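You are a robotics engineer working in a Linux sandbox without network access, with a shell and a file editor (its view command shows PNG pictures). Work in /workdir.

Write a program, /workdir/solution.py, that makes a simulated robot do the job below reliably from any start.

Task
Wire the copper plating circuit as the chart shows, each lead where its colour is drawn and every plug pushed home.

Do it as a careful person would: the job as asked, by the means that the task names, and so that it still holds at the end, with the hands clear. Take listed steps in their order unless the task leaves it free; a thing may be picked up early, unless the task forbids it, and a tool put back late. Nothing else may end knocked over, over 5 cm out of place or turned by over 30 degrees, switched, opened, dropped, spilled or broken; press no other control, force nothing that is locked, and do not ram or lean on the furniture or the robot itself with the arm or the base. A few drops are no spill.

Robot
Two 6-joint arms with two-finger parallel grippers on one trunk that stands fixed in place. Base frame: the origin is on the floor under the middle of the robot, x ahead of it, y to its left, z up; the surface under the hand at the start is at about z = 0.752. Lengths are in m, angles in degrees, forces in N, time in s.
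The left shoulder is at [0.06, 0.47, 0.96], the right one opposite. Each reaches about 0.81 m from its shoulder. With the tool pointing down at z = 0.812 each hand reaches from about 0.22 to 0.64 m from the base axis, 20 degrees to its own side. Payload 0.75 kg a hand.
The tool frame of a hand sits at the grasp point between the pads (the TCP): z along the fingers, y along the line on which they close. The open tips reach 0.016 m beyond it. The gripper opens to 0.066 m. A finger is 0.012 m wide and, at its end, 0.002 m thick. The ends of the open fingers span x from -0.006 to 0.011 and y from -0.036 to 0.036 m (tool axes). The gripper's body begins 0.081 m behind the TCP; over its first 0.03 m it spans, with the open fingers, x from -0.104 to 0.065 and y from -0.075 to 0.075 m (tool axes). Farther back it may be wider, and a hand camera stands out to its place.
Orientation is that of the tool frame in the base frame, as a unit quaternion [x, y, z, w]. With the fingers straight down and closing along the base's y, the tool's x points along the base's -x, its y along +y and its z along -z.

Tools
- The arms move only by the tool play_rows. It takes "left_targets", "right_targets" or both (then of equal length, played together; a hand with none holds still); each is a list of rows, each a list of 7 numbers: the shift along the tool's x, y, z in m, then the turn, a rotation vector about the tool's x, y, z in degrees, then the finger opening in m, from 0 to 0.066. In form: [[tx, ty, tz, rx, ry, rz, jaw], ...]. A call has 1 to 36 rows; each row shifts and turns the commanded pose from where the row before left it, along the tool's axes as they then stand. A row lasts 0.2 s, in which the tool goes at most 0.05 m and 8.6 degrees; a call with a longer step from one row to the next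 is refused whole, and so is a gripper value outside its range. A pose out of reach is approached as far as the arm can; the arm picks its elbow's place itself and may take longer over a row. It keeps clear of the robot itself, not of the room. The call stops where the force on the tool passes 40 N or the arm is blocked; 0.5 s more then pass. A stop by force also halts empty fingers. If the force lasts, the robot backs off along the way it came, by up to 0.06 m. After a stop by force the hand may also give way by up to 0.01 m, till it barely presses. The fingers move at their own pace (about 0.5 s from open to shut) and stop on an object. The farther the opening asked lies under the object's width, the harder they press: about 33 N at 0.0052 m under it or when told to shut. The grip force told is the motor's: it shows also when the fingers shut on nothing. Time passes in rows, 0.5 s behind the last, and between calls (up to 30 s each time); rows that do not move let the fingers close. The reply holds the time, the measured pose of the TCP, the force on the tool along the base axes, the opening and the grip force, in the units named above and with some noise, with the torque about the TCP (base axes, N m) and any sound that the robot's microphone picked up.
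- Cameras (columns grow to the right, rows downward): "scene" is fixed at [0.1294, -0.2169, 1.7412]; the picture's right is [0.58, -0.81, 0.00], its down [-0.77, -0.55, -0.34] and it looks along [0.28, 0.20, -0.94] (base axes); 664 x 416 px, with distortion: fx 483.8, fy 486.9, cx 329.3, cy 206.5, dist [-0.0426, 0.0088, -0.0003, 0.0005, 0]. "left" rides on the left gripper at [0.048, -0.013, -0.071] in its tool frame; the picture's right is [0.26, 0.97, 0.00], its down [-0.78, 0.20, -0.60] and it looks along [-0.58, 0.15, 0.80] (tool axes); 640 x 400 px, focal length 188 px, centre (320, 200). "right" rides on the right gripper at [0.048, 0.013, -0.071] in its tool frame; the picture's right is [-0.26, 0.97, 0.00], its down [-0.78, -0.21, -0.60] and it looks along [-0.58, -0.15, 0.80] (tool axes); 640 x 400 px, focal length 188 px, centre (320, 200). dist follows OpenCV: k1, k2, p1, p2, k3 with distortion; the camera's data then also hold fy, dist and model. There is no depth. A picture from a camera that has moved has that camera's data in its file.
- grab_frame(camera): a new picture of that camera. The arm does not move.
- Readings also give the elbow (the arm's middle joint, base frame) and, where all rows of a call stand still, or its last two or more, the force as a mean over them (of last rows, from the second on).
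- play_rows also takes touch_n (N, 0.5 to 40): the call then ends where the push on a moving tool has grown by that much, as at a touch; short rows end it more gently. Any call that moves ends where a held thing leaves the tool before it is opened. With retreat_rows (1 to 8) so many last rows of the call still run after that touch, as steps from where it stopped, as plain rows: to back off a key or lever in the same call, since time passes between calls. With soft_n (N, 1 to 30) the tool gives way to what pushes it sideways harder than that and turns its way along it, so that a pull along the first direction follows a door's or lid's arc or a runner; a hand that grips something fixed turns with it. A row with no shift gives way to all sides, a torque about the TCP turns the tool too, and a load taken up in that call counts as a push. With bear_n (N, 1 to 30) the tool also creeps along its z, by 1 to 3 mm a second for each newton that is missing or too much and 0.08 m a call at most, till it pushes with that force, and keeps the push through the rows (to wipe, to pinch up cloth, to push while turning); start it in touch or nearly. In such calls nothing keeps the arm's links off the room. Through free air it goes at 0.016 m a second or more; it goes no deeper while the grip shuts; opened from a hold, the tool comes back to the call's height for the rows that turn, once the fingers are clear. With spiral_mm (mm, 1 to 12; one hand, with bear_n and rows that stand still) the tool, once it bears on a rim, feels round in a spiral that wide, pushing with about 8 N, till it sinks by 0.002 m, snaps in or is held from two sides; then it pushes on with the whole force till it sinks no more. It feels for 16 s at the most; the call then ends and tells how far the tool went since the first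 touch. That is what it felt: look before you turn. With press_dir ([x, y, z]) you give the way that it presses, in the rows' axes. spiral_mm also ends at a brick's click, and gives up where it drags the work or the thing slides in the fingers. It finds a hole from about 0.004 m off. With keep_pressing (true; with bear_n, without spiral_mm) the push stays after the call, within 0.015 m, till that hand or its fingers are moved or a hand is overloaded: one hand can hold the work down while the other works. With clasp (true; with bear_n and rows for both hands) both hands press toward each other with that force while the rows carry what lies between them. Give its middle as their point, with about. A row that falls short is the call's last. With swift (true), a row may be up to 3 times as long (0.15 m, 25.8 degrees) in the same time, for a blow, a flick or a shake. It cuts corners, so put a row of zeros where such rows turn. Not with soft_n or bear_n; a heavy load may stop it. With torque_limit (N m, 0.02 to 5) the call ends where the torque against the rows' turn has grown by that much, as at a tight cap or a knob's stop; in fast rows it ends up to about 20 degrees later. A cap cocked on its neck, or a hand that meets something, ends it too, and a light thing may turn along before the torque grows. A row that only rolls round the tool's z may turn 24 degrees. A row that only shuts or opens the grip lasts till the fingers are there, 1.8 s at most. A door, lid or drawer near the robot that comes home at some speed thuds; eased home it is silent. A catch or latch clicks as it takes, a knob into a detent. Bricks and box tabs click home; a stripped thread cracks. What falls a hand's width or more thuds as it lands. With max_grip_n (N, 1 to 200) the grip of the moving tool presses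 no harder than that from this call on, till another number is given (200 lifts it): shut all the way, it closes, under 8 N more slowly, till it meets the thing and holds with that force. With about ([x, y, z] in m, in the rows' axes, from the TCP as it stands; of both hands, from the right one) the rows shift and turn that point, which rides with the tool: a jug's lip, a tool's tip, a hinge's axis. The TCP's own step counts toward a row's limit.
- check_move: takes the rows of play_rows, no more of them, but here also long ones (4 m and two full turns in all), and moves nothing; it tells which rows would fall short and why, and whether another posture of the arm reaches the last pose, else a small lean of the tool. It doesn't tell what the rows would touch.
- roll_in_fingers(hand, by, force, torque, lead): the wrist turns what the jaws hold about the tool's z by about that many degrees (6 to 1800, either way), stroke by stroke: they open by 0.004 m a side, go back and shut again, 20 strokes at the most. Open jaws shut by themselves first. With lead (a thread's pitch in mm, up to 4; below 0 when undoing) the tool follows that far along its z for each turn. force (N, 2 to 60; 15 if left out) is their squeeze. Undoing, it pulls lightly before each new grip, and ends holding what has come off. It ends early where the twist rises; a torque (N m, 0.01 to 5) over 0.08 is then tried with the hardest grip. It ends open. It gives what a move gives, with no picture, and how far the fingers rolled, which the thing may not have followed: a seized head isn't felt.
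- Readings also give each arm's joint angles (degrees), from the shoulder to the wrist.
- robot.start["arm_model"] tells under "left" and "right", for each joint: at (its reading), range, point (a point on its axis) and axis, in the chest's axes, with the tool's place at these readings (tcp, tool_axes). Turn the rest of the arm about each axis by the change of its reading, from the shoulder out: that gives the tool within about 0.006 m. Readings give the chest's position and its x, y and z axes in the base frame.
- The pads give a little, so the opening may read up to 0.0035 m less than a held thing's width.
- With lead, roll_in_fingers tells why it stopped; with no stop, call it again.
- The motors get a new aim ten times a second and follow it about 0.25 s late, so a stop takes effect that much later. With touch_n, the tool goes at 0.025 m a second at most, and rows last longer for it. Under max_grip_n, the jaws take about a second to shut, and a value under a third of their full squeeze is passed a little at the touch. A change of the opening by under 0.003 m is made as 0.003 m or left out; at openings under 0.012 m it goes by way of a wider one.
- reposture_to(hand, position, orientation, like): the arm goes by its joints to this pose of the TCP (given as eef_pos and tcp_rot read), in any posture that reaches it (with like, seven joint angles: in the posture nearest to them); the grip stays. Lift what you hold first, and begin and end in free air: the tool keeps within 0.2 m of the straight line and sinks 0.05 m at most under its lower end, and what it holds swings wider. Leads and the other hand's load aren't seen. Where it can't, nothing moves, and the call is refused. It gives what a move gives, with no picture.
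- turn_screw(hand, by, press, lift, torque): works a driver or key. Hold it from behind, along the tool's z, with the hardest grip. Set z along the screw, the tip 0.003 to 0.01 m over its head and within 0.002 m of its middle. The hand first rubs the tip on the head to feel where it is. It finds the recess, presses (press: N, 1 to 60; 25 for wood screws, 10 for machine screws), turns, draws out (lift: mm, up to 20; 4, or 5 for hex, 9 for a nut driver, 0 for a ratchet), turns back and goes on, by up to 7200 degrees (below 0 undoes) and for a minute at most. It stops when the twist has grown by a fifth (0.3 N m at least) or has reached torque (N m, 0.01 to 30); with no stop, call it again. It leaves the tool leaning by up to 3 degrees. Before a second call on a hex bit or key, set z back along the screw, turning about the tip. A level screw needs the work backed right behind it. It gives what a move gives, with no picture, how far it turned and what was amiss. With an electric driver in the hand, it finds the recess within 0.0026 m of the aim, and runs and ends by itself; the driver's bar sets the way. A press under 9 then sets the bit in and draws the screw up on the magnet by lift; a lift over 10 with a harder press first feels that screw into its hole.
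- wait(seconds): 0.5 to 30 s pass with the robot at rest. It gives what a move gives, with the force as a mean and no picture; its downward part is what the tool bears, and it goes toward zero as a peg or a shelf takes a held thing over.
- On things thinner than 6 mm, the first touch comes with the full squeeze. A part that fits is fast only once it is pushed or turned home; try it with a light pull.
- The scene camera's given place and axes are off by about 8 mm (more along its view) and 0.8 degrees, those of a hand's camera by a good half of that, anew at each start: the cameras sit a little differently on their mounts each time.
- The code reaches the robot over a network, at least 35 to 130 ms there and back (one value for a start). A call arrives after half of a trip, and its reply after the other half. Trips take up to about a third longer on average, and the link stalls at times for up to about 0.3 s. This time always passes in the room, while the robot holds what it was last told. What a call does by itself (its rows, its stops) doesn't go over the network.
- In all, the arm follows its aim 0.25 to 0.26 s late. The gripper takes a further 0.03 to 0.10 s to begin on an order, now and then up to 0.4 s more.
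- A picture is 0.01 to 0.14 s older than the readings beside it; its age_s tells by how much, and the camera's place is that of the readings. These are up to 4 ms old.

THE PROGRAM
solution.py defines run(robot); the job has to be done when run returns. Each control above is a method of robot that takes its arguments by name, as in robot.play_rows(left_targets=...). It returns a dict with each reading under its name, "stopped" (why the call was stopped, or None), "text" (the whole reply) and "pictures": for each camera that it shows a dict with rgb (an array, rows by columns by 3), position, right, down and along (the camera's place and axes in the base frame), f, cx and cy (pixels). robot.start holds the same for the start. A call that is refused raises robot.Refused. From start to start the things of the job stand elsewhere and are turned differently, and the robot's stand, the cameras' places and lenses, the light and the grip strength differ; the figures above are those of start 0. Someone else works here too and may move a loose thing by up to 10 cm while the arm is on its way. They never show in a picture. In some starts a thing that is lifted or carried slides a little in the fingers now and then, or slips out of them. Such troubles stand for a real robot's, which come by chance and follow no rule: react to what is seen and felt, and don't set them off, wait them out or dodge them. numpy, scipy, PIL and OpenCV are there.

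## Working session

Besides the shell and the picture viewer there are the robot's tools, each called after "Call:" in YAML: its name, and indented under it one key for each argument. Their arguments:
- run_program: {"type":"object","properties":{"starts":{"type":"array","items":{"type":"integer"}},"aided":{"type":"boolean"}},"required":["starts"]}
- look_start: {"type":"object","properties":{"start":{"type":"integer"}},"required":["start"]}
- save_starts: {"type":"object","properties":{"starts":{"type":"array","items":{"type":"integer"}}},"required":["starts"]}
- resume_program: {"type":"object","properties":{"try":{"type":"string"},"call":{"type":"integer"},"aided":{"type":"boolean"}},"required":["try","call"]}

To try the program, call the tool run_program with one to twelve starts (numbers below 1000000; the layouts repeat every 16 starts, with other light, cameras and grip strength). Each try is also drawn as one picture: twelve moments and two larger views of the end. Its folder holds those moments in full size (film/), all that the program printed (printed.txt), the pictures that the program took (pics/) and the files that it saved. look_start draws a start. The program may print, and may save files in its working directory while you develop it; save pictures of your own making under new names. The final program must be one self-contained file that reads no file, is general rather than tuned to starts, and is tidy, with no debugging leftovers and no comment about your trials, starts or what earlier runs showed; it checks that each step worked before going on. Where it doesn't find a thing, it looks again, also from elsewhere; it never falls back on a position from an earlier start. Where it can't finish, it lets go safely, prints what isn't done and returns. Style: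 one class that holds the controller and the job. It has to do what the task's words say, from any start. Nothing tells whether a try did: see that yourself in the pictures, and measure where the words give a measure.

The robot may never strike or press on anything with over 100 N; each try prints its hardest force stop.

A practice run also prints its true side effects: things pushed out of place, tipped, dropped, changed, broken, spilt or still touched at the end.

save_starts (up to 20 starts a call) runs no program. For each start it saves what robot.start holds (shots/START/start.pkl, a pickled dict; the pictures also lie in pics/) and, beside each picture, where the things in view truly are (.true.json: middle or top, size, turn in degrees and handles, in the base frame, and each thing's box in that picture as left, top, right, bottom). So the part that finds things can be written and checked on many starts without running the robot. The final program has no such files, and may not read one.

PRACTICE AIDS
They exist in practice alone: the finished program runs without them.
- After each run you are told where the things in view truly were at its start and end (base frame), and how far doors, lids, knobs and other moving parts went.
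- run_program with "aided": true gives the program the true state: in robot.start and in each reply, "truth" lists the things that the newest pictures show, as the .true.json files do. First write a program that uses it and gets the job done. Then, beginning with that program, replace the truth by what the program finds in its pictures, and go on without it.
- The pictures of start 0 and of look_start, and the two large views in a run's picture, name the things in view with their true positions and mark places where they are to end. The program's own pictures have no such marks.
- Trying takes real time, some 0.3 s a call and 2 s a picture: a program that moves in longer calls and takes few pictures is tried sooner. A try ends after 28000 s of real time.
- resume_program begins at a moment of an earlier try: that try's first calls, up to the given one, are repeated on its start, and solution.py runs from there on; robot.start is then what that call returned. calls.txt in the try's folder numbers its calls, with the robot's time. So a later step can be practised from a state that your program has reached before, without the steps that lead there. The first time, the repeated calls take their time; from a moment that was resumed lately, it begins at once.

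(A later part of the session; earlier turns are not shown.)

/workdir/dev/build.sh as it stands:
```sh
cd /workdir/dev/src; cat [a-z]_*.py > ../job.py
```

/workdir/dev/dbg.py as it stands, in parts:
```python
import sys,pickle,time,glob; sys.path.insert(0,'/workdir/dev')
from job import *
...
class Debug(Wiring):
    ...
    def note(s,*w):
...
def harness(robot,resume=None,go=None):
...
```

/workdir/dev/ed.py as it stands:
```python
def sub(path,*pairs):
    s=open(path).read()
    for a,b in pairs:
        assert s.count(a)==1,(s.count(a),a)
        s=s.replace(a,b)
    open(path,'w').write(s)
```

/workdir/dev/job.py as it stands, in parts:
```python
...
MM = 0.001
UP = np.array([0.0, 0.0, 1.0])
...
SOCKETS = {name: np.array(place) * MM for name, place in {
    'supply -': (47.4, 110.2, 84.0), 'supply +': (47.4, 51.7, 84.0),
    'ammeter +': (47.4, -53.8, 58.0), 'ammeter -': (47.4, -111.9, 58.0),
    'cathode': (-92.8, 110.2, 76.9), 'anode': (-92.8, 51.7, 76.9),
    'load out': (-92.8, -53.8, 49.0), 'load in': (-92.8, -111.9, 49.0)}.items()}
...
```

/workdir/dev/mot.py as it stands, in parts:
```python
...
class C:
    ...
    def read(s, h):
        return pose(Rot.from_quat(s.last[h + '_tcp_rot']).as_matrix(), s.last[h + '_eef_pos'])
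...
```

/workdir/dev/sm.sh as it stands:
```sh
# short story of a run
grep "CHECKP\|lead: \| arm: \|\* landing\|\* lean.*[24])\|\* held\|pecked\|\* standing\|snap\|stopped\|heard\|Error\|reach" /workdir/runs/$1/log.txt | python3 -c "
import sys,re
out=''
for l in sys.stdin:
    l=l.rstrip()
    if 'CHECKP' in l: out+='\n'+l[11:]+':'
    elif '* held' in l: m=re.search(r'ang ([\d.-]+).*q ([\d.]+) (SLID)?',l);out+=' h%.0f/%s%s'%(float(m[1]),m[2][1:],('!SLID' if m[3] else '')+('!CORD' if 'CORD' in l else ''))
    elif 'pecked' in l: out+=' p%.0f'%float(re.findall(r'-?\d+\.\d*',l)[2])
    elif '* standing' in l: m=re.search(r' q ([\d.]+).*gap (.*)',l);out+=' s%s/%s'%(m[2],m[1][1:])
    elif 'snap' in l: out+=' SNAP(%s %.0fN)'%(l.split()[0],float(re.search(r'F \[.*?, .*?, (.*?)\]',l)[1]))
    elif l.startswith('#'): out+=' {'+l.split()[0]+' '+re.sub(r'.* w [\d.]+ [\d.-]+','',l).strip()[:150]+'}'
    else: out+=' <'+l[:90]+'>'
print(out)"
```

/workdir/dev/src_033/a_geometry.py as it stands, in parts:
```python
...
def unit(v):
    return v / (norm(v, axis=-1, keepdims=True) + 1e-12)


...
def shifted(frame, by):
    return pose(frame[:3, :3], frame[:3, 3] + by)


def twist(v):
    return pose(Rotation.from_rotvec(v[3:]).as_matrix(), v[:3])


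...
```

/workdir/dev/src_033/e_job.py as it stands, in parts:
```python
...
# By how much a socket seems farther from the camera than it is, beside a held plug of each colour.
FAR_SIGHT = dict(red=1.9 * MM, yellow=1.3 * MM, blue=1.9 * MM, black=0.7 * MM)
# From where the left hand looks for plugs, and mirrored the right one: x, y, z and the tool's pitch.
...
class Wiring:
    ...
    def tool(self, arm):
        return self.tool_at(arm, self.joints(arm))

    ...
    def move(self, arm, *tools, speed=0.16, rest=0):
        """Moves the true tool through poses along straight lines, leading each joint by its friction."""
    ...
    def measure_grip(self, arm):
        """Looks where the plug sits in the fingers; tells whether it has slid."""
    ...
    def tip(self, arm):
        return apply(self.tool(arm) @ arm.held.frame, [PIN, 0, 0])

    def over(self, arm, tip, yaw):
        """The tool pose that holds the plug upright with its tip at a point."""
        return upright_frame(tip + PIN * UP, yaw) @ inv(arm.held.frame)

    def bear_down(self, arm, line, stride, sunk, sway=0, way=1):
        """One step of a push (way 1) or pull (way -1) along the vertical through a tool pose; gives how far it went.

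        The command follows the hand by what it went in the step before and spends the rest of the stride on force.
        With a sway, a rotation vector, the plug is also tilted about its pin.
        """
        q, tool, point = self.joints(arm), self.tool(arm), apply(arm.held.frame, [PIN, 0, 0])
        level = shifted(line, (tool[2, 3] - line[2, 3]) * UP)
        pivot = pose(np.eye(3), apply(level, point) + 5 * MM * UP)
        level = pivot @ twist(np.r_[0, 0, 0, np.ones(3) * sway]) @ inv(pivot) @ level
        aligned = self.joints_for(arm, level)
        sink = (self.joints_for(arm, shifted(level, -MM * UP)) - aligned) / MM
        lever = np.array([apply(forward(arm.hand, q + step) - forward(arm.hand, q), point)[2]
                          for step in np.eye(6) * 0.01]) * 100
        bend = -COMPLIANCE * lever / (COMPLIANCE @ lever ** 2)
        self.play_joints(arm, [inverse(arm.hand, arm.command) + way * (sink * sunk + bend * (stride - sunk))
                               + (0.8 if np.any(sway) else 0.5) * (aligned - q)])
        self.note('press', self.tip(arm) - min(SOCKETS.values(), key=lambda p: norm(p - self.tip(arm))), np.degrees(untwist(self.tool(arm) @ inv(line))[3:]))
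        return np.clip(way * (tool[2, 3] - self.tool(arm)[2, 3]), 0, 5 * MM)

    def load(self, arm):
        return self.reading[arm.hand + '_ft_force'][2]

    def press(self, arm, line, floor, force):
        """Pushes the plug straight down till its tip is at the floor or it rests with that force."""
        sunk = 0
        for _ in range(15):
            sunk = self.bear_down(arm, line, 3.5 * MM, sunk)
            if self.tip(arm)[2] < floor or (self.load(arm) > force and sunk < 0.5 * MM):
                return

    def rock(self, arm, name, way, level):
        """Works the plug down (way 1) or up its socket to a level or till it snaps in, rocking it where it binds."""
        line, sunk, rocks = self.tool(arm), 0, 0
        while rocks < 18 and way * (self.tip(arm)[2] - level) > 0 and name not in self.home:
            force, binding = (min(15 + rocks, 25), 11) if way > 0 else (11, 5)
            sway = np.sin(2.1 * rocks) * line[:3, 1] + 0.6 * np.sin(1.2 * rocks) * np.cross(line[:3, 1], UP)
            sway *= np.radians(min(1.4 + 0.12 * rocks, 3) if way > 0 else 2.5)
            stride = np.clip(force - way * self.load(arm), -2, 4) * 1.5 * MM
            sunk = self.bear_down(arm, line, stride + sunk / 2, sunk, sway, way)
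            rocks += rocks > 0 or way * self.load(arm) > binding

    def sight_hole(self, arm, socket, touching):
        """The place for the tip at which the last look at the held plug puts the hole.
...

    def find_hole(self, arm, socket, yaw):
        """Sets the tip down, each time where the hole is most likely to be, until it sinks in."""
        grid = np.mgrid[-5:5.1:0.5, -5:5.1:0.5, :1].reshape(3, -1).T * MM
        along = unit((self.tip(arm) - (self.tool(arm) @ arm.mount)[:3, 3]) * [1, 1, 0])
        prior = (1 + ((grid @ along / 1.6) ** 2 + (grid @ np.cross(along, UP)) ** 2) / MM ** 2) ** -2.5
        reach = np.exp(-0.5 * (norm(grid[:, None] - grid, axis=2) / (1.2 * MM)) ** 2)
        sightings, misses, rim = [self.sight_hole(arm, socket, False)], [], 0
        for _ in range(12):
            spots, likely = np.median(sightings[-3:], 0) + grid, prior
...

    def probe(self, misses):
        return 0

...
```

```bash
cd /workdir; cat > /tmp/e.py <<'EOF'
import sys; sys.path.insert(0,'/workdir/dev')
from ed import sub
p='/workdir/dev/src/e_job.py'
s=open(p).read()
a=s.index("    def find_hole(self"); b=s.index("    def probe(self")
s=s[:a]+'''    def peck(self, arm, aim, yaw, rim):
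        """Sets the tip down at a place and presses lightly, or harder where it gets below the rim's height."""
        if self.tip(arm)[2] < aim[2] + 5 * MM:
            self.move(arm, shifted(self.tool(arm), 14 * MM * UP), speed=0.05, rest=1)
        for heights in ((9, 6), (2,)):
            self.move(arm, *(self.over(arm, aim + height * MM * UP, yaw) for height in heights), speed=0.03)
        self.note('peck', aim - min(SOCKETS.values(), key=lambda p: norm(p - aim)), self.tip(arm) - min(SOCKETS.values(), key=lambda p: norm(p - aim)))
        self.press(arm, self.over(arm, aim, yaw), aim[2] - SUNK, 6.5)
        if aim[2] - SUNK < self.tip(arm)[2] < rim - 1.3 * MM:
            self.press(arm, self.tool(arm), aim[2] - SUNK, 11)

    def slide(self, arm, aim, yaw):
        """Works the tip, which rests on a socket, toward a place close by, rocking it under a light push."""
        line, sunk = self.over(arm, aim, yaw), 0
        self.note('slide', aim - self.tip(arm))
        for rocks in range(1, 6):
            if self.tip(arm)[2] > aim[2] - SUNK:
                stride = np.clip(8 - self.load(arm), -2, 3) * MM
                sunk = self.bear_down(arm, line, stride + sunk, sunk, sway(line, rocks, 1.2))

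    def find_hole(self, arm, socket, yaw):
        """Brings the tip, time after time, to where the hole is most likely to be, until it sinks in."""
        along = unit((self.tip(arm) - (self.tool(arm) @ arm.mount)[:3, 3]) * [1, 1, 0])
        guess, sightings, misses, rim, sliding = self.sight_hole(arm, socket, False), [], [], socket[2], False
        for _ in range(16):
            aim = likeliest_spot(guess, along, misses[-8:])
            aim = aim + self.probe(misses)
            sliding = bool(misses) and not sliding and norm((aim - self.tip(arm))[:2]) < 3 * MM
            if sliding:
                self.slide(arm, aim, yaw)
            else:
                self.peck(arm, aim, yaw, rim)
            height = self.tip(arm)[2]
            self.note('slid' if sliding else 'pecked', self.tip(arm) - socket)
            if height < socket[2] - SUNK:
                return
            rim, arm.held.views = (rim + height) / 2, []
            if self.measure_grip(arm):
                sightings, misses = [], []
            sightings.append(self.sight_hole(arm, socket, abs(self.tip(arm)[2] - socket[2]) < 3.5 * MM))
            misses.append(self.tip(arm))
            guess = np.median(sightings[-3:], 0)
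        raise RuntimeError('the pin did not find the hole')

'''+s[b:]
open(p,'w').write(s)
sub(p,
("""            sway = np.sin(2.1 * rocks) * line[:3, 1] + 0.6 * np.sin(1.2 * rocks) * np.cross(line[:3, 1], UP)
            sway *= np.radians(min(1.4 + 0.12 * rocks, 3) if way > 0 else 2.5)
""","""            tilt = sway(line, rocks, min(1.4 + 0.12 * rocks, 3) if way > 0 else 2.5)
"""),
("sunk = self.bear_down(arm, line, stride + sunk / 2, sunk, sway, way)","sunk = self.bear_down(arm, line, stride + sunk / 2, sunk, tilt, way)"),
("def bear_down(self, arm, line, stride, sunk, sway=0, way=1):","def bear_down(self, arm, line, stride, sunk, tilt=(0, 0, 0), way=1):"),
("With a sway, a rotation vector, the plug is also tilted about its pin.","With a tilt, a rotation vector, the plug is also rocked about its pin."),
("twist(np.r_[0, 0, 0, np.ones(3) * sway])","twist(np.r_[0, 0, 0, tilt])"),
("(0.8 if np.any(sway) else 0.5)","(0.8 if np.any(tilt) else 0.5)"),
("FAR_SIGHT = dict(red=1.9 * MM, yellow=1.3 * MM, blue=1.9 * MM, black=0.7 * MM)","FAR_SIGHT = dict(red=1.5 * MM, yellow=0.9 * MM, blue=1.5 * MM, black=0.3 * MM)\n# A tip that is this far below a socket's top is in the hole.\nSUNK = 4 * MM"),
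)
open('/workdir/dev/src/d_plan.py','a').write('''

def sway(tool, count, degrees):
    """The rotation vector by which a plug is tilted in one of a series of rocks, mostly about the tool's y."""
    return np.radians(degrees) * (np.sin(2.1 * count) * tool[:3, 1] + 0.6 * np.sin(1.2 * count) * np.cross(tool[:3, 1], UP))


def likeliest_spot(guess, along, misses):
    """Where a tip has the best chance of a hole, given a guess that is less sure along one direction, and the misses."""
    grid = np.mgrid[-5:5.1:0.5, -5:5.1:0.5, :1].reshape(3, -1).T * MM
    likely = (1 + ((grid @ along / 1.6) ** 2 + (grid @ np.cross(along, UP)) ** 2) / MM ** 2) ** -2.5
    for miss in misses:
        likely *= 1 - 0.8 * np.exp(-(norm((guess + grid - miss)[:, :2], axis=1) / (1.5 * MM)) ** 4)
    reach = np.exp(-0.5 * (norm(grid[:, None] - grid, axis=2) / (1.2 * MM)) ** 2)
    return guess + grid[(reach @ likely).argmax()]
''')
EOF
python3 /tmp/e.py; sh dev/build.sh; cd dev; python3 -c "import job"; cd ..
sed -i 's/\\|pecked\\|/\\|pecked\\|\\* slid \\|/; s/    elif .pecked. in l: out+=. p%.0f.%/    elif "pecked" in l or "* slid " in l: out+=(" p%.0f" if "pecked" in l else " S%.0f")%/' dev/sm.sh; sed -i "s/\"pecked\"/'pecked'/g; s/\"\* slid \"/'* slid '/; s/\" p%.0f\"/' p%.0f'/; s/\" S%.0f\"/' S%.0f'/" dev/sm.sh; sed -n 2,12p dev/sm.sh
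cat > solution.py <<'EOF'
import sys
sys.path.insert(0, '/workdir/dev')
from dbg import *
Debug.probing=.002
def run(robot):
    harness(robot)
EOF
```

```text
grep "CHECKP\|lead: \| arm: \|\* landing\|\* lean.*[24])\|\* held\|pecked\|\* slid \|\* standing\|snap\|stopped\|heard\|Error\|reach" /workdir/runs/$1/log.txt | python3 -c "
import sys,re
out=''
for l in sys.stdin:
    l=l.rstrip()
    if 'CHECKP' in l: out+='\n'+l[11:]+':'
    elif '* held' in l: m=re.search(r'ang ([\d.-]+).*q ([\d.]+) (SLID)?',l);out+=' h%.0f/%s%s'%(float(m[1]),m[2][1:],('!SLID' if m[3] else '')+('!CORD' if 'CORD' in l else ''))
    elif 'pecked' in l or '* slid ' in l: out+=(' p%.0f' if 'pecked' in l else ' S%.0f')%float(re.findall(r'-?\d+\.\d*',l)[2])
    elif '* standing' in l: m=re.search(r' q ([\d.]+).*gap (.*)',l);out+=' s%s/%s'%(m[2],m[1][1:])
    elif 'snap' in l: out+=' SNAP(%s %.0fN)'%(l.split()[0],float(re.search(r'F \[.*?, .*?, (.*?)\]',l)[1]))
    elif l.startswith('#'): out+=' {'+l.split()[0]+' '+re.sub(r'.* w [\d.]+ [\d.-]+','',l).strip()[:150]+'}'
```

```bash
cd /workdir; cat > /tmp/e.py <<'EOF'
import sys; sys.path.insert(0,'/workdir/dev')
from ed import sub
p='/workdir/dev/src/e_job.py'
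sub(p,
("""        if self.tip(arm)[2] < aim[2] + 5 * MM:
            self.move(arm, shifted(self.tool(arm), 14 * MM * UP), speed=0.05, rest=1)
        for heights""","""        for heights"""),
("""            else:
                self.peck(arm, aim, yaw, rim)
""","""            else:
                if misses:
                    self.move(arm, shifted(self.tool(arm), 14 * MM * UP), speed=0.05, rest=1)
                self.peck(arm, aim, yaw, rim)
"""))
EOF
python3 /tmp/e.py; sh dev/build.sh; cd dev; python3 -c "import job"
```

```text
(no output)
```

Call:
run_program:
  starts: [179,180,182,183]
  aided: true

```text
start 179: the program ran to its end; ended at 575 s after 435 calls; force stops 0; side effects: none; picture: runs/034_start179/film.png
truly, at the start (base frame, m): red test lead middle [0.481, 0.182, 0.743]; red banana plug middle [0.335, 0.19, 0.747], turned -86.0 degrees; red banana plug middle [0.34, 0.146, 0.747], turned -85.0 degrees; yellow test lead middle [0.42, -0.262, 0.742]; yellow banana plug middle [0.273, -0.245, 0.747], turned -80.0 degrees; yellow banana plug middle [0.281, -0.288, 0.747], turned -80.0 degrees; blue test lead middle [0.476, 0.229, 0.743]; blue banana plug middle [0.336, 0.273, 0.747], turned -101.0 degrees; blue banana plug middle [0.333, 0.228, 0.747], turned -95.0 degrees; black test lead middle [0.578, -0.331, 0.743]; black banana plug middle [0.433, -0.335, 0.747], turned -80.0 degrees; black banana plug middle [0.441, -0.378, 0.747], turned -80.0 degrees
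truly, at the end (base frame, m): red test lead middle [0.546, -0.047, 0.813]; red banana plug middle [0.465, 0.002, 0.836], turned -84.0 degrees; red banana plug middle [0.465, -0.102, 0.81], turned -120.0 degrees; yellow test lead middle [0.437, -0.217, 0.803]; yellow banana plug middle [0.465, -0.16, 0.81], turned -90.0 degrees; yellow banana plug middle [0.326, -0.16, 0.8], turned -11.0 degrees; blue test lead middle [0.394, -0.047, 0.823]; blue banana plug middle [0.326, 0.002, 0.828], turned -75.0 degrees; blue banana plug middle [0.326, -0.102, 0.8], turned 59.0 degrees; black test lead middle [0.451, 0.013, 0.846]; black banana plug middle [0.465, 0.06, 0.836], turned -65.0 degrees; black banana plug middle [0.326, 0.06, 0.828], turned -26.0 degrees; centrifuge rotor middle [0.335, -0.525, 0.761], turned -90.0 degrees; centrifuge lid middle [0.555, -0.525, 0.777], turned -90.0 degrees; red bottle cap middle [0.515, 0.538, 0.76], turned -90.0 degrees; bench centrifuge middle [0.445, -0.725, 0.796], turned -90.0 degrees
 home 8, calls 435, clock 575, real 1268 []

start 180: the program ran to its end; ended at 562 s after 457 calls; force stops 0; side effects: none; picture: runs/034_start180/film.png
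truly, at the start (base frame, m): red test lead middle [0.405, 0.16, 0.743]; red banana plug middle [0.262, 0.186, 0.747], turned -92.0 degrees; red banana plug middle [0.26, 0.143, 0.747], turned -92.0 degrees; yellow test lead middle [0.517, -0.26, 0.743]; yellow banana plug middle [0.372, -0.273, 0.747], turned -76.0 degrees; yellow banana plug middle [0.382, -0.316, 0.747], turned -76.0 degrees; blue test lead middle [0.479, 0.286, 0.743]; blue banana plug middle [0.334, 0.279, 0.747], turned -79.0 degrees; blue banana plug middle [0.342, 0.235, 0.747], turned -79.0 degrees; black test lead middle [0.523, -0.413, 0.742]; black banana plug middle [0.39, -0.375, 0.747], turned -110.0 degrees; black banana plug middle [0.375, -0.417, 0.747], turned -110.0 degrees
truly, at the end (base frame, m): red test lead middle [0.535, -0.04, 0.821]; red banana plug middle [0.465, -0.102, 0.81], turned -126.0 degrees; red banana plug middle [0.465, 0.002, 0.836], turned 125.0 degrees; yellow test lead middle [0.437, -0.223, 0.803]; yellow banana plug middle [0.465, -0.16, 0.81], turned -89.0 degrees; yellow banana plug middle [0.326, -0.16, 0.8], turned -101.0 degrees; blue test lead middle [0.395, -0.034, 0.825]; blue banana plug middle [0.326, 0.002, 0.828], turned -135.0 degrees; blue banana plug middle [0.326, -0.102, 0.8], turned -119.0 degrees; black test lead middle [0.459, 0.029, 0.851]; black banana plug middle [0.465, 0.06, 0.836], turned -65.0 degrees; black banana plug middle [0.326, 0.06, 0.828], turned 104.0 degrees; centrifuge rotor middle [0.335, -0.525, 0.761], turned -90.0 degrees; centrifuge lid middle [0.555, -0.525, 0.777], turned -90.0 degrees; red bottle cap middle [0.515, 0.538, 0.76], turned -90.0 degrees; bench centrifuge middle [0.445, -0.725, 0.796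], turned -90.0 degrees
 home 8, calls 457, clock 562, real 1248 []

start 182: the program ran to its end; ended at 605 s after 488 calls; force stops 0; side effects: none; picture: runs/034_start182/film.png
truly, at the start (base frame, m): red test lead middle [0.539, 0.125, 0.742]; red banana plug middle [0.399, 0.15, 0.747], turned -95.0 degrees; red banana plug middle [0.395, 0.107, 0.747], turned -95.0 degrees; yellow test lead middle [0.488, -0.326, 0.743]; yellow banana plug middle [0.343, -0.309, 0.747], turned -88.0 degrees; yellow banana plug middle [0.345, -0.352, 0.747], turned -88.0 degrees; blue test lead middle [0.474, 0.188, 0.742]; blue banana plug middle [0.344, 0.222, 0.747], turned -114.0 degrees; blue banana plug middle [0.327, 0.181, 0.747], turned -114.0 degrees; black test lead middle [0.618, -0.45, 0.743]; black banana plug middle [0.491, -0.38, 0.747], turned -110.0 degrees; black banana plug middle [0.476, -0.421, 0.747], turned -110.0 degrees
truly, at the end (base frame, m): red test lead middle [0.593, -0.11, 0.814]; red banana plug middle [0.515, -0.048, 0.836], turned -114.0 degrees; red banana plug middle [0.515, -0.152, 0.809], turned -157.0 degrees; yellow test lead middle [0.493, -0.23, 0.816]; yellow banana plug middle [0.515, -0.21, 0.81], turned -89.0 degrees; yellow banana plug middle [0.376, -0.21, 0.8], turned 31.0 degrees; blue test lead middle [0.439, -0.072, 0.822]; blue banana plug middle [0.376, -0.048, 0.828], turned -121.0 degrees; blue banana plug middle [0.376, -0.152, 0.8], turned -129.0 degrees; black test lead middle [0.502, -0.046, 0.848]; black banana plug middle [0.515, 0.01, 0.836], turned -76.0 degrees; black banana plug middle [0.376, 0.01, 0.828], turned -91.0 degrees; centrifuge rotor middle [0.385, -0.575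, 0.761], turned -90.0 degrees; centrifuge lid middle [0.605, -0.575, 0.777], turned -90.0 degrees; red bottle cap middle [0.565, 0.488, 0.76], turned -90.0 degrees; bench centrifuge middle [0.495, -0.775, 0.796], turned -90.0 degrees
 home 8, calls 488, clock 605, real 1420 []

start 183: the program ran to its end; ended at 814 s after 616 calls; force stops 0; side effects: none; picture: runs/034_start183/film.png
truly, at the start (base frame, m): red test lead middle [0.526, 0.115, 0.743]; red banana plug middle [0.386, 0.155, 0.747], turned -97.0 degrees; red banana plug middle [0.381, 0.111, 0.747], turned -97.0 degrees; yellow test lead middle [0.465, -0.329, 0.743]; yellow banana plug middle [0.325, -0.309, 0.747], turned -88.0 degrees; yellow banana plug middle [0.317, -0.354, 0.747], turned -86.0 degrees; blue test lead middle [0.381, 0.175, 0.742]; blue banana plug middle [0.288, 0.145, 0.747], turned -120.0 degrees; blue banana plug middle [0.267, 0.107, 0.747], turned -120.0 degrees; black test lead middle [0.494, -0.375, 0.743]; black banana plug middle [0.357, -0.423, 0.747], turned -62.0 degrees; black banana plug middle [0.377, -0.462, 0.747], turned -62.0 degrees; centrifuge rotor middle [0.335, -0.575, 0.761], turned -90.0 degrees; wiring chart middle [0.714, -0.166, 0.873], turned -92.0 degrees; centrifuge lid middle [0.555, -0.575, 0.777], turned -90.0 degrees
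truly, at the end (base frame, m): red test lead middle [0.548, -0.098, 0.826]; red banana plug middle [0.465, -0.048, 0.836], turned -154.0 degrees; red banana plug middle [0.465, -0.152, 0.81], turned -159.0 degrees; yellow test lead middle [0.447, -0.264, 0.802]; yellow banana plug middle [0.465, -0.21, 0.81], turned -90.0 degrees; yellow banana plug middle [0.326, -0.21, 0.8], turned -50.0 degrees; blue test lead middle [0.381, -0.091, 0.82]; blue banana plug middle [0.326, -0.048, 0.828], turned -44.0 degrees; blue banana plug middle [0.326, -0.152, 0.8], turned -90.0 degrees; black test lead middle [0.457, -0.047, 0.852]; black banana plug middle [0.465, 0.01, 0.836], turned -75.0 degrees; black banana plug middle [0.326, 0.01, 0.828], turned -88.0 degrees; centrifuge rotor middle [0.335, -0.575, 0.761], turned -90.0 degrees; centrifuge lid middle [0.555, -0.575, 0.777], turned -90.0 degrees; red bottle cap middle [0.515, 0.488, 0.76], turned -90.0 degrees; bench centrifuge middle [0.445, -0.775, 0.796], turned -90.0 degrees
 home 8, calls 616, clock 814, real 2127 ['blue lead: the pin did not find the hole', 'blue lead: the plug is not where it was', 'blue lead: the plug is not where it was']
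```

```bash
cd /workdir; for s in 179 180 182 183; do echo == $s; sh dev/sm.sh 034_start$s; done
```

```text
== 179

red 6: h53/.61 <  * landing [-70. 230.   0.]> h53/.55 h56/.54 h57/.53 p1 h56/.47 p-4 SNAP(#52 14N) s1.3/.59
red 56: h70/.64 h53/.55 h54/.52 h54/.51 h54/.50 p-5 SNAP(#95 17N) s0.9/.58
yellow 99: h58/.65 <  * landing [ -70. -250.    0.]> h57/.65 h58/.59 h58/.60 p0 h59/.52 S-4 SNAP(#137 17N) s0.5/.67
yellow 141: h61/.64 h61/.50 h59/.48 h58/.52 p-1 h60/.55 S-6 SNAP(#179 15N) s0.1/.59
blue 183: h53/.46 h56/.44 h56/.44 h56/.43 p0 h55/.33 p1 h55/.43 S1 h56/.42 p-5 SNAP(#233 9N) s1.5/.41
blue 237: h67/.52 h53/.48 h55/.45 h56/.47 h56/.46 p-0 h56/.39 p-1 h57/.43 S-1 h57/.44 p-0 h58/.41 S-1 h58/.42 p-0 h58/.44 S-1 h59/.39 p-5 SNAP(#323 11N) s0.8/.52
black 327: h59/.68 h55/.68 h55/.66 h56/.66 h55/.64 p1 h56/.64 S-5 SNAP(#368 15N) s1.0/.77
black 372: h71/.66 h50/.73!SLID h50/.67 h50/.65 h51/.65 p-1 h51/.59 S-6 s6.6/.65
black 413: s3.8/.58 s5.9/.71 SNAP(#424 9N) s-0.2/.60
== 180

red 6: h52/.61 <  * landing [-70. 240.   0.]> h54/.59 h55/.63 h55/.61 p-4 SNAP(#50 20N) s0.8/.60
red 54: h77/.64 h55/.63 h57/.51 h57/.54 h58/.56 p-6 SNAP(#95 16N) s0.9/.61
yellow 99: h53/.67 <  * landing [ -70. -250.    0.]> h52/.50 h53/.52 h53/.52 p0 h55/.47 S-4 SNAP(#141 25N) s0.9/.63
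yellow 145: h61/.66 h60/.46 h60/.49 h60/.53 p-0 h59/.49 S-2 h61/.51 p0 h60/.53 S0 h60/.53 p0 h62/.52 S0 h63/.53 p0 h63/.47 p0 h64/.50 S-5 SNAP(#219 14N) s0.8/.62
blue 223: h54/.51 h56/.49 h56/.51 h56/.50 p0 h56/.44 S0 h55/.43 p0 h56/.44 S0 h56/.45 p0 h56/.40 S-5 SNAP(#288 13N) s1.9/.47
blue 292: h61/.60 h64/.48 h64/.52 h63/.51 p-1 h66/.45 p-1 h63/.43 p-0 h63/.43 S-0 h63/.43 p-4 SNAP(#350 16N) s0.9/.56
black 354: h59/.72 <  * landing [ -80. -250.    0.]> h58/.65 h58/.66 h59/.68 p2 h58/.73 S-8 SNAP(#390 17N) s0.4/.77
black 394: h70/.60 h55/.73 h56/.63 h56/.60 h54/.61 p1 h54/.50 S-1 h54/.50 p1 h55/.48 S-5 SNAP(#447 9N) s-0.3/.64
== 182

red 6: h65/.61 <  * landing [-70. 220.   0.]> h65/.49 h64/.51 h65/.55 p0 h66/.52 S-9 s7.3/.66
red 43: s8.8/.68 s7.9/.72 h52/.50 h53/.58 h54/.60 h54/.61 p1 h53/.48 S-6 SNAP(#71 12N) s0.6/.63
red 75: h81/.62 h53/.59 h53/.51 h52/.56 h52/.55 p-0 h52/.49 S-4 SNAP(#117 20N) s1.8/.61
yellow 121: h54/.64 <  * landing [ -70. -250.    0.]> h54/.67 h54/.63 h55/.62 p1 h54/.53 p-5 SNAP(#161 19N) s0.6/.69
yellow 165: h54/.63 h55/.56 h56/.64 h56/.59 p-0 h56/.61 S-1 h56/.54 p-0 h56/.62 S-5 SNAP(#211 13N) s0.7/.62
blue 215: h54/.51 h54/.32!CORD h53/.31!CORD h54/.35 p0 h52/.36 S-4 SNAP(#249 15N) s1.0/.44
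blue 253: h66/.62 h67/.41 h67/.38 h67/.36 p0 h66/.38 p-5 SNAP(#291 17N) s0.7/.59
black 295: h63/.69 h56/.69 h56/.65 h57/.66 h57/.67 p-1 h58/.70 p1 h57/.74 p1 h57/.72 S-2 h57/.66 p1 h56/.70 S1 h54/.70 p0 h52/.72 p-4 SNAP(#412 28N) s0.3/.81
black 416: h70/.64 h51/.70 h51/.60 h51/.59 h50/.60 p-1 h50/.63 p-5 SNAP(#478 20N) s-0.2/.65
== 183

red 6: h65/.55 h66/.46 h65/.47 h64/.48 p1 h64/.53 S-6 s7.3/.71
red 41: s8.3/.69 s7.4/.70 h52/.47 h53/.52 h52/.52 h53/.54 p0 h53/.48 p-5 SNAP(#72 8N) s0.6/.61
red 76: h58/.71 h59/.48 h58/.50 h58/.51 p-4 SNAP(#109 13N) s0.8/.62
yellow 113: h55/.69 <  * landing [ -70. -250.    0.]> h53/.55 h54/.55 h56/.56 p0 h56/.59 S-6 SNAP(#149 10N) s0.6/.67
yellow 153: h53/.63 h52/.57 h52/.55 h53/.57 p-0 h55/.50 S-0 h57/.53 p-0 h55/.52 S-0 h58/.55 p-0 h60/.49 S-0 h60/.49 p-0 h55/.56 p-0 h54/.55 p-0 h54/.54 S0 h55/.51 p-6 SNAP(#239 17N) s0.6/.63
blue 243: h62/.63 <  * landing [-70. 250.   0.]> h64/.49 h65/.53 h66/.52 p1 h64/.54 p1 h64/.51 S0 h64/.51 p-0 h64/.49 S-5 s6.8/.68
blue 299: s7.3/.55 s7.6/.63 h52/.51 h52/.56 h53/.55 h53/.52 p-0 h53/.47 S-3 h56/.43 p-0 h54/.45 p-0 h56/.43 S0 h57/.40 p0 h56/.41 S-0 h54/.42 p0 h51/.42 S-0 h51/.42 p0 h48/.43 p0 h46/.42 S-0 h34/.43!SLID p2 h35/.42 S1 h34/.39 p1 h33/.34 S1 h32/.36 <blue lead: the pin did not find the hole>
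blue 418: <  * lean (81, 12)> <blue lead: the plug is not where it was>
blue 424: <  * lean (77, 12)> <blue lead: the plug is not where it was>
blue 429: h54/.57 <  * landing [ -90. -220.    0.]> h52/.53 h51/.48 h50/.48 p-4 SNAP(#471 18N) s1.5/.53
blue 475: h54/.54 h55/.55 h55/.53 h54/.53 p-0 h54/.45 p0 h53/.45 p-6 SNAP(#513 14N) s1.6/.45
black 517: h54/.70 <  * landing [ -70. -250.    0.]> h54/.62 h54/.62 h54/.64 p-4 SNAP(#554 13N) s0.7/.76
black 558: h67/.58 h51/.70 h50/.63 h48/.63 h48/.61 p-4 SNAP(#606 16N) s-1.2/.69
```

```bash
cd /workdir; awk '/CHECKPOINT yellow 153/,/CHECKPOINT blue 243/' runs/034_start183/log.txt | grep "\* sighted\|\* peck\|\* slid\|\* press\|look\|held " | cut -c1-175 | sed -n 8,140p
```

```text
#168 look 44 right True q 0.38 n 230 s 2.6 [-0.9  0.5  1.7] [-0.4 -0.2  0. ]
       truth yel [ -91.5 -115.   120. ] yaw 40 tilt 1 ; tool pitch 53.7 held centre [ -91.9 -116.7  121.2]
  * held yellow [16.4  0.  18.9] ang 52.3 lean -0.3 q 0.57  0.57 0.52 
#170 look 45 right True q 0.38 n 248 s 1.7 [-1.   0.6  1.2] [-0.2 -0.2 -0.1]
       truth yel [ -92.5 -113.    99. ] yaw 40 tilt 1 ; tool pitch 53.0 held centre [ -93.1 -114.4  100.1]
  * held yellow [16.4 -0.1 19.6] ang 51.9 lean -0.4 q 0.55  0.55 0.54 
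#172 look 46 right True q 0.39 n 250 s 1.3 [-0.7  0.8  0.8] [-0.1 -0.2 -0.1]
       truth yel [ -93.5 -112.    86. ] yaw 40 tilt 2 ; tool pitch 52.1 held centre [ -94.3 -113.4   87.3]
  * held yellow [16.5  0.  18.7] ang 53.1 lean -0.2 q 0.57  0.57 0.58 
  * sighted False [-0.   1.5 -0. ]
  * peck [2.  1.4 0. ] [3.6 2.2 2.4] lag [-0.1 -0.4 -0.6 -0.5  0.3 -0.2] F [-0.5, 0.9, 2.2] 0.0122
  * press [ 2.   0.9 -0.2] [-0.2 -0.  -0.2] lag [-0.1 -0.4 -0.7 -0.6  0.5 -0. ] F [-0.8, 0.6, 4.4] 0.0122
  * press [ 2.1  0.8 -0.2] [-0.2 -0.1 -0.2] lag [-0.2 -0.8 -0.8 -0.6  1.  -0.2] F [-2.4, 2.2, 10.3] 0.0122
  * pecked [ 2.1  0.8 -0.2]
#177 look 47 right True q 0.37 n 259 s 1.1 [-0.6  1.2  0.5] [-0.  -0.1 -0.1]
       truth yel [ -90.5 -111.    77. ] yaw 40 tilt 1 ; tool pitch 53.3 held centre [ -91.4 -111.9   78.4]
  * held yellow [16.8  0.2 18. ] ang 54.7 lean 0.2 q 0.50  0.50 0.51 
  * sighted True [-0.3  1.9  0. ]
  * slide [-1.8  0.1 -0. ]
  * press [1.5 2.  0. ] [ 1.3  0.4 -0. ] lag [-0.4 -0.6 -0.9 -0.5  0.7 -0.5] F [-1.2, 0.6, 6.9] 0.0122
  * press [ 1.1  1.5 -0.1] [ 0.2 -1.1  0.2] lag [-0.4 -0.8 -0.5 -1.   0.3  0. ] F [1.4, -1.9, 7.7] 0.0122
  * press [ 1.   1.6 -0.2] [-0.2 -0.6  0.4] lag [-0.3 -0.9 -0.2 -1.7  0.3  0.5] F [1.7, -3.5, 7.8] 0.0122
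  * press [ 0.5  1.3 -0.3] [-0.7  0.6  0.4] lag [-0.1 -0.4 -0.5 -2.2  0.9  0.4] F [1.5, -1.7, 10.8] 0.0122
  * press [-0.2  1.1 -0.1] [-0.3  0.5 -0.3] lag [-0.6 -0.7 -0.3 -1.4  0.2 -0.3] F [0.3, -3.8, 5.4] 0.0122
  * slid [-0.2  1.1 -0.1]
#183 look 48 right True q 0.36 n 251 s 1.2 [-0.3  1.4  0.3] [-0.  -0.1 -0.1]
       truth yel [ -91.5 -111.    76. ] yaw 40 tilt 1 ; tool pitch 54.6 held centre [ -93.2 -111.4   78.7]
  * held yellow [17.2  0.5 17.4] ang 57.2 lean 1.2 q 0.53  0.53 0.53 
  * sighted True [-0.4  1.9 -0. ]
  * peck [-0.4  1.4  0. ] [0.7 3.3 0.8] lag [-0.1 -0.3 -0.7 -0.5  0.4 -0.4] F [-0.2, -1.6, 1.6] 0.0122
  * press [ 0.5  2.8 -0.2] [ 0.1 -0.4  0. ] lag [-0.1 -0.4 -0.9 -0.8  0.6 -0. ] F [0.8, 2.2, 6.7] 0.0122
  * press [ 0.5  2.7 -0.2] [ 0.1 -0.4 -0.1] lag [-0.1 -0.7 -1.1 -1.1  1.   0.1] F [0.4, 4.1, 9.7] 0.0122
  * pecked [ 0.5  2.7 -0.2]
#189 look 49 right True q 0.36 n 249 s 0.8 [-0.5  1.2  0.5] [-0.  -0.1 -0. ]
       truth yel [ -91.5 -110.    76. ] yaw 40 tilt 3 ; tool pitch 57.4 held centre [ -93.  -110.    78.4]
  * held yellow [17.3  0.4 18.2] ang 55.2 lean 0.9 q 0.52  0.52 0.56 
  * sighted True [ 0.4  0.6 -0.7]
  * slide [-1.5 -0.2  0.7]
  * press [ 1.2  1.  -0.6] [-0.3 -0.7  0.5] lag [ 0.2 -0.1 -1.2 -1.8  1.4  0.2] F [1.7, 6.9, 12.7] 0.0122
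  * press [ 1.1  0.9 -0.6] [-0.2 -0.6  0.5] lag [-0.1 -0.2 -0.8 -1.7  0.7 -0.3] F [1.2, 6.3, 9.7] 0.0122
  * press [ 1.1  1.  -0.6] [ 0.1 -0.6  0.1] lag [-0.1 -0.  -0.5 -2.   0.4  0.6] F [2.1, 1.9, 9.3] 0.0122
  * press [-0.6 -0.1 -0.6] [-0.2  0.8 -0.1] lag [ 0.   0.2 -0.4 -2.   0.7  0.6] F [2.3, 3.2, 6.7] 0.0122
  * press [-0.7 -0.  -0.5] [-0.   0.7 -0.4] lag [-0.5 -0.6 -0.1 -1.3  0.  -0. ] F [2.9, -1.6, 4.9] 0.0122
  * slid [-0.7 -0.  -0.5]
#195 look 50 right True q 0.37 n 254 s 0.8 [-0.1  1.1  0.4] [-0.  -0.1 -0.1]
       truth yel [ -91.5 -112.    76. ] yaw 40 tilt 1 ; tool pitch 54.7 held centre [ -93.3 -112.5   78. ]
  * held yellow [17.3  0.6 17.4] ang 57.7 lean 1.6 q 0.55  0.55 0.55 
  * sighted True [-0.6  1.4  0.1]
  * peck [0.1 0.4 0. ] [1.9 3.6 3.1] lag [-0.5 -0.3 -0.8 -0.4  0.5 -0.5] F [1.7, 0.8, 1.2] 0.0122
  * press [-0.2  1.1 -0. ] [ 0.2 -0.1  0.1] lag [-0.4 -0.4 -0.7 -0.6  0.4  0.1] F [0.5, 1.9, 2.0] 0.0122
  * press [-0.2  1.  -0.2] [ 0.2 -0.1  0.1] lag [-0.4 -0.9 -0.6 -0.6  0.6 -0.1] F [-1.1, -0.3, 9.0] 0.0122
  * pecked [-0.2  1.  -0.2]
#201 look 51 right True q 0.36 n 242 s 0.8 [-0.3  1.1  0.4] [-0.  -0.1 -0.1]
       truth yel [ -92.5 -112.    76. ] yaw 40 tilt 3 ; tool pitch 57.5 held centre [ -93.4 -111.7   78.3]
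  * held yellow [17.2  0.4 17.8] ang 59.9 lean 1.9 q 0.49  0.49 0.50 
  * sighted True [ 0.   0.9 -0.3]
  * slide [ 1.1 -1.3  0.3]
  * press [-0.7  1.1 -0.3] [1.5 0.4 0.4] lag [-0.1 -0.9 -0.3 -0.7  0.3 -0.1] F [-2.6, -0.8, 6.6] 0.0122
  * press [-0.5  0.4 -0.5] [-0.1 -0.9  0.6] lag [ 0.1 -1.1 -0.  -1.   0.1  0.1] F [-3.2, -0.7, 10.1] 0.0122
  * press [-0.6  0.5 -0.5] [-0.5 -0.1  0.5] lag [ 0.4 -0.8  0.1 -1.1  0.2  0. ] F [-4.1, -1.5, 8.9] 0.0122
  * press [-0.1  0.4 -0.5] [-0.7  0.8  0.3] lag [ 0.7 -0.3 -0.3 -1.3  0.8 -0.1] F [-5.6, -0.1, 12.3] 0.0122
  * press [ 0.5  0.2 -0.4] [-0.3  0.4 -0.2] lag [ 0.3 -0.4 -0.3 -0.6  0.2 -0.7] F [-4.5, -0.4, 6.6] 0.0122
  * slid [ 0.5  0.2 -0.4]
#207 look 52 right True q 0.33 n 222 s 0.8 [-0.1  0.9  0.8] [-0.  -0.1  0. ]
       truth yel [ -91.5 -112.    76. ] yaw 40 tilt 6 ; tool pitch 59.9 held centre [ -92.1 -112.4   78. ]
  * held yellow [17.4  0.6 17.1] ang 59.6 lean 1.6 q 0.49  0.49 0.51 
  * sighted True [-0.3  1.2 -0.2]
  * peck [ 0.7 -0.8  0. ] [ 0.9 -2.6  0. ] lag [-0.5 -0.2 -0.7 -0.7  0.6 -0.1] F [0.8, -0.3, 1.7] 0.0122
  * press [ 0.6 -2.3 -0.5] [-0.7 -0.1  0.2] lag [-0.3 -0.4 -0.7 -1.2  1.  -0.1] F [0.3, 1.9, 8.7] 0.0122
  * press [ 0.7 -2.6 -0.5] [-0.8 -0.1  0.2] lag [-0.3 -0.7 -0.7 -1.6  1.3 -0.2] F [-0.5, -0.4, 12.9] 0.0122
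  * pecked [ 0.7 -2.6 -0.5]
#213 look 53 right True q 0.34 n 215 s 0.5 [0.1 1.  0.5] [ 0. -0. -0.]
       truth yel [ -90.5 -114.    76. ] yaw 40 tilt 6 ; tool pitch 60.3 held centre [ -92.1 -114.5   78. ]
  * held yellow [16.4  0.2 19. ] ang 55.1 lean 0.8 q 0.56  0.56 0.55 
  * sighted True [-0.2  0.5 -0.4]
  * peck [ 0.3 -0.6  0. ] [ 0.6 -4.   0.5] lag [-0.3 -0.3 -0.4 -0.6  0.7 -0.2] F [-0.6, -2.1, 2.1] 0.0122
  * press [ 0.5 -4.3 -0.1] [-0.7  0.1 -0.3] lag [-0.4 -0.5 -0.4 -0.9  1.1 -0.2] F [0.3, -1.8, 7.2] 0.0122
  * press [ 0.4 -4.3 -0. ] [-0.7  0.2 -0.4] lag [-0.5 -0.9 -0.5 -1.   1.6 -0.5] F [0.0, -4.3, 12.0] 0.0122
  * pecked [ 0.4 -4.3 -0. ]
#219 look 54 right True q 0.36 n 245 s 0.4 [-0.3  0.8  0.3] [-0.  -0.1  0. ]
       truth yel [ -91.5 -115.    76. ] yaw 40 tilt 1 ; tool pitch 55.6 held centre [ -92.6 -116.3   78.2]
  * held yellow [16.1  0.1 19.3] ang 53.5 lean 0.6 q 0.55  0.55 0.55 
  * sighted True [-0.2  0.8  0. ]
  * peck [ 0.3 -0.7  0. ] [ 0.5 -3.   0. ] lag [-0.2 -0.2 -0.5 -0.5  0.6 -0.1] F [-1.6, -1.4, 1.5] 0.0122
  * press [ 0.5 -3.  -0.3] [-0.5  0.1 -0.2] lag [-0.2 -0.6 -0.5 -0.8  0.9 -0.1] F [0.1, -0.1, 7.0] 0.0122
  * pecked [ 0.5 -3.  -0.3]
#224 look 55 right True q 0.37 n 252 s 0.7 [-0.1  0.9  0.5] [-0.1 -0.1 -0. ]
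       truth yel [ -91.5 -114.    77. ] yaw 40 tilt 1 ; tool pitch 53.8 held centre [ -92.4 -115.3   78.1]
  * held yellow [16.7  0.3 18.1] ang 54.4 lean 0.6 q 0.54  0.54 0.53 
  * sighted True [-0.5  1.4  0. ]
  * slide [ 1.1  1.5 -0. ]
  * press [ 0.  -1.5 -0.1] [0.1 0.4 0.2] lag [-0.1 -0.3 -0.8 -1.   1.5 -0.6] F [-4.2, 3.0, 16.3] 0.0122
  * press [ 0.6 -0.8  0.1] [ 0.5 -0.4 -0.1] lag [-0.4 -0.8 -0.2 -0.5  0.6 -0.6] F [-2.6, -2.7, 8.6] 0.0122
  * press [ 0.5 -0.8  0.1] [ 0.2 -0.2 -0.1] lag [-0.3 -0.8  0.1 -0.6  0.3 -0. ] F [-3.9, -5.4, 8.2] 0.0122
  * press [ 0.5 -0.8  0.1] [-0.2  0.4  0.2] lag [-0.1 -0.6  0.2 -1.1  0.7  0.4] F [-2.5, -5.3, 7.5] 0.0122
  * press [ 0.7 -0.4  0.2] [-0.8  0.4  0.2] lag [-0.3 -0.8  0.1 -0.7  0.5 -0.5] F [-3.1, -5.6, 7.4] 0.0122
  * slid [ 0.7 -0.4  0.2]
#230 look 56 right True q 0.37 n 252 s 0.6 [-0.4  1.   0.3] [-0.  -0.1 -0. ]
       truth yel [ -91.5 -113.    77. ] yaw 40 tilt 1 ; tool pitch 54.7 held centre [ -92.4 -112.6   78.5]
  * held yellow [16.6  0.  18.4] ang 55.2 lean 0.1 q 0.51  0.51 0.50 
  * sighted True [-0.2  1.2  0.1]
  * peck [-0.7  2.7  0. ] [-1.   2.7 -0.1] lag [-0.3 -0.3 -0.2 -0.4  0.6 -0.5] F [-1.8, -2.7, 1.9] 0.0122
  * press [-0.8  2.8 -0.7] [-0.2 -0.1  0.2] lag [-0.3 -0.5 -0.3 -0.7  0.8 -0.4] F [-0.7, -1.2, 7.0] 0.0122
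  * press [-0.9  1.9 -3.8] [-0.2 -0.   0. ] lag [-0.3 -0.5 -0.3 -1.   0.8 -0.1] F [0.3, -2.8, 4.3] 0.0122
  * press [-0.8  1.8 -5.8] [-0.2 -0.   0. ] lag [-0.4 -0.7 -0.3 -1.   1.  -0.2] F [0.1, -2.3, 6.5] 0.0122
  * pecked [-0.8  1.8 -5.8]
  * press [ -0.8   2.1 -10.8] [0.2 0.2 0. ] lag [-0.4 -0.8 -0.5 -1.4  0.7  0.1] F [1.8, -0.3, 6.8] 0.0122
  * press [ -0.8   2.  -13. ] [0.2 0.2 0.1] lag [-0.4 -1.6 -0.5 -1.6  1.  -0.3] F [1.2, 0.0, 15.2] 0.0122
  * press [ -0.8   1.7 -16.9] [ 0.5  0.  -0.1] lag [-0.3 -0.8 -1.1 -1.7  1.7 -0.3] F [2.5, 4.8, 16.9] 0.0122
#243 look 57 right True q 0.36 n 294 s 0.7 [0.4 1.  0.3] [-0.1 -0.1 -0. ]
```

```bash
cd /workdir; cat dev/t57.py; cat dev/t56.py
```

```text
import sys; sys.path.insert(0,'/workdir/dev')
from dbg import *
ims=[]
for run,idx in eval(sys.argv[1]):
  V=pickle.load(open('runs/%s/views.pkl'%run,'rb'))
  for i in idx:
    d=V[i];v=restore(d);f=V[i+1]['held']['frame'] if V[i+1]['held'] else d['held']['frame'];tip=apply(v.tool@f,[PIN,0,0]);S=min(SOCKETS.values(),key=lambda p:norm(p-tip));p=find_rings(v,S)
    x,y=np.int32(project(v,v.camera,S));K=4
    im=cv2.resize(np.pad(d['pic']['rgb'],((40,40),(40,40),(0,0)))[y+25:y+85,x+14:x+67],None,fx=K,fy=K,interpolation=cv2.INTER_CUBIC)
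    for P,col in((tip,(255,0,255)),(p,(0,255,0))): cv2.circle(im,tuple(np.int32((project(v,v.camera,P)-[x-26,y-15]+.5)*K)),1,col,-1)
    cv2.putText(im,str(i),(3,230),0,.5,(255,0,255),1);ims.append(im)
while len(ims)%6: ims.append(0*ims[0])
cv2.imwrite('view/a.png',np.vstack([np.hstack(ims[k:k+6]) for k in range(0,len(ims),6)])[...,::-1])
import sys,re; sys.path.insert(0,'/workdir/dev')
from dbg import *
def nums(s): return np.array([float(x) for x in re.findall(r'-?\d+\.\d*',s)])
R=[];show_=len(sys.argv)>2
for run in sorted(glob.glob(sys.argv[1])):
    V=pickle.load(open(run+'/views.pkl','rb'));S=[];P=[]
    for l in open(run+'/log.txt'):
        if 'CHECKP' in l: S=[];P=[]
        m=re.match(r'#\d+ look (\d+)',l)
        if m: last=int(m[1])
        if '* sighted' in l: S.append(('True' in l,nums(l),last))
        if '* pecked' in l:
            p=nums(l);P.append(p)
            if p[2]<-4:
                d=V[last];al=unit((apply(d['model']@d['held']['frame'],[PIN,0,0])-(d['model']@d['mount'])[:3,3])*[1,1,0]);B=np.array([al,np.cross(UP,al)])
                if show_: print(run[-3:],d['held']['colour'],[s[2] for s in S],'S',*[B@(s[1]-p) for s in S],'| P',*[B@(q-p) for q in P[:-1]])
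                for s in S: R.append([s[0],list(CHART).index(d['held']['colour']),*(B@(s[1]-p))])
                S=[];P=[]
R=np.array(R);np.set_printoptions(precision=2)
for t in(0,1):
    print(t,R[R[:,0]==t,2:].mean(0),R[R[:,0]==t,2:].std(0))
    for c in range(4): m=(R[:,0]==t)&(R[:,1]==c);print('   ',list(CHART)[c],m.sum(),R[m,2:].mean(0),R[m,2:].std(0))
```

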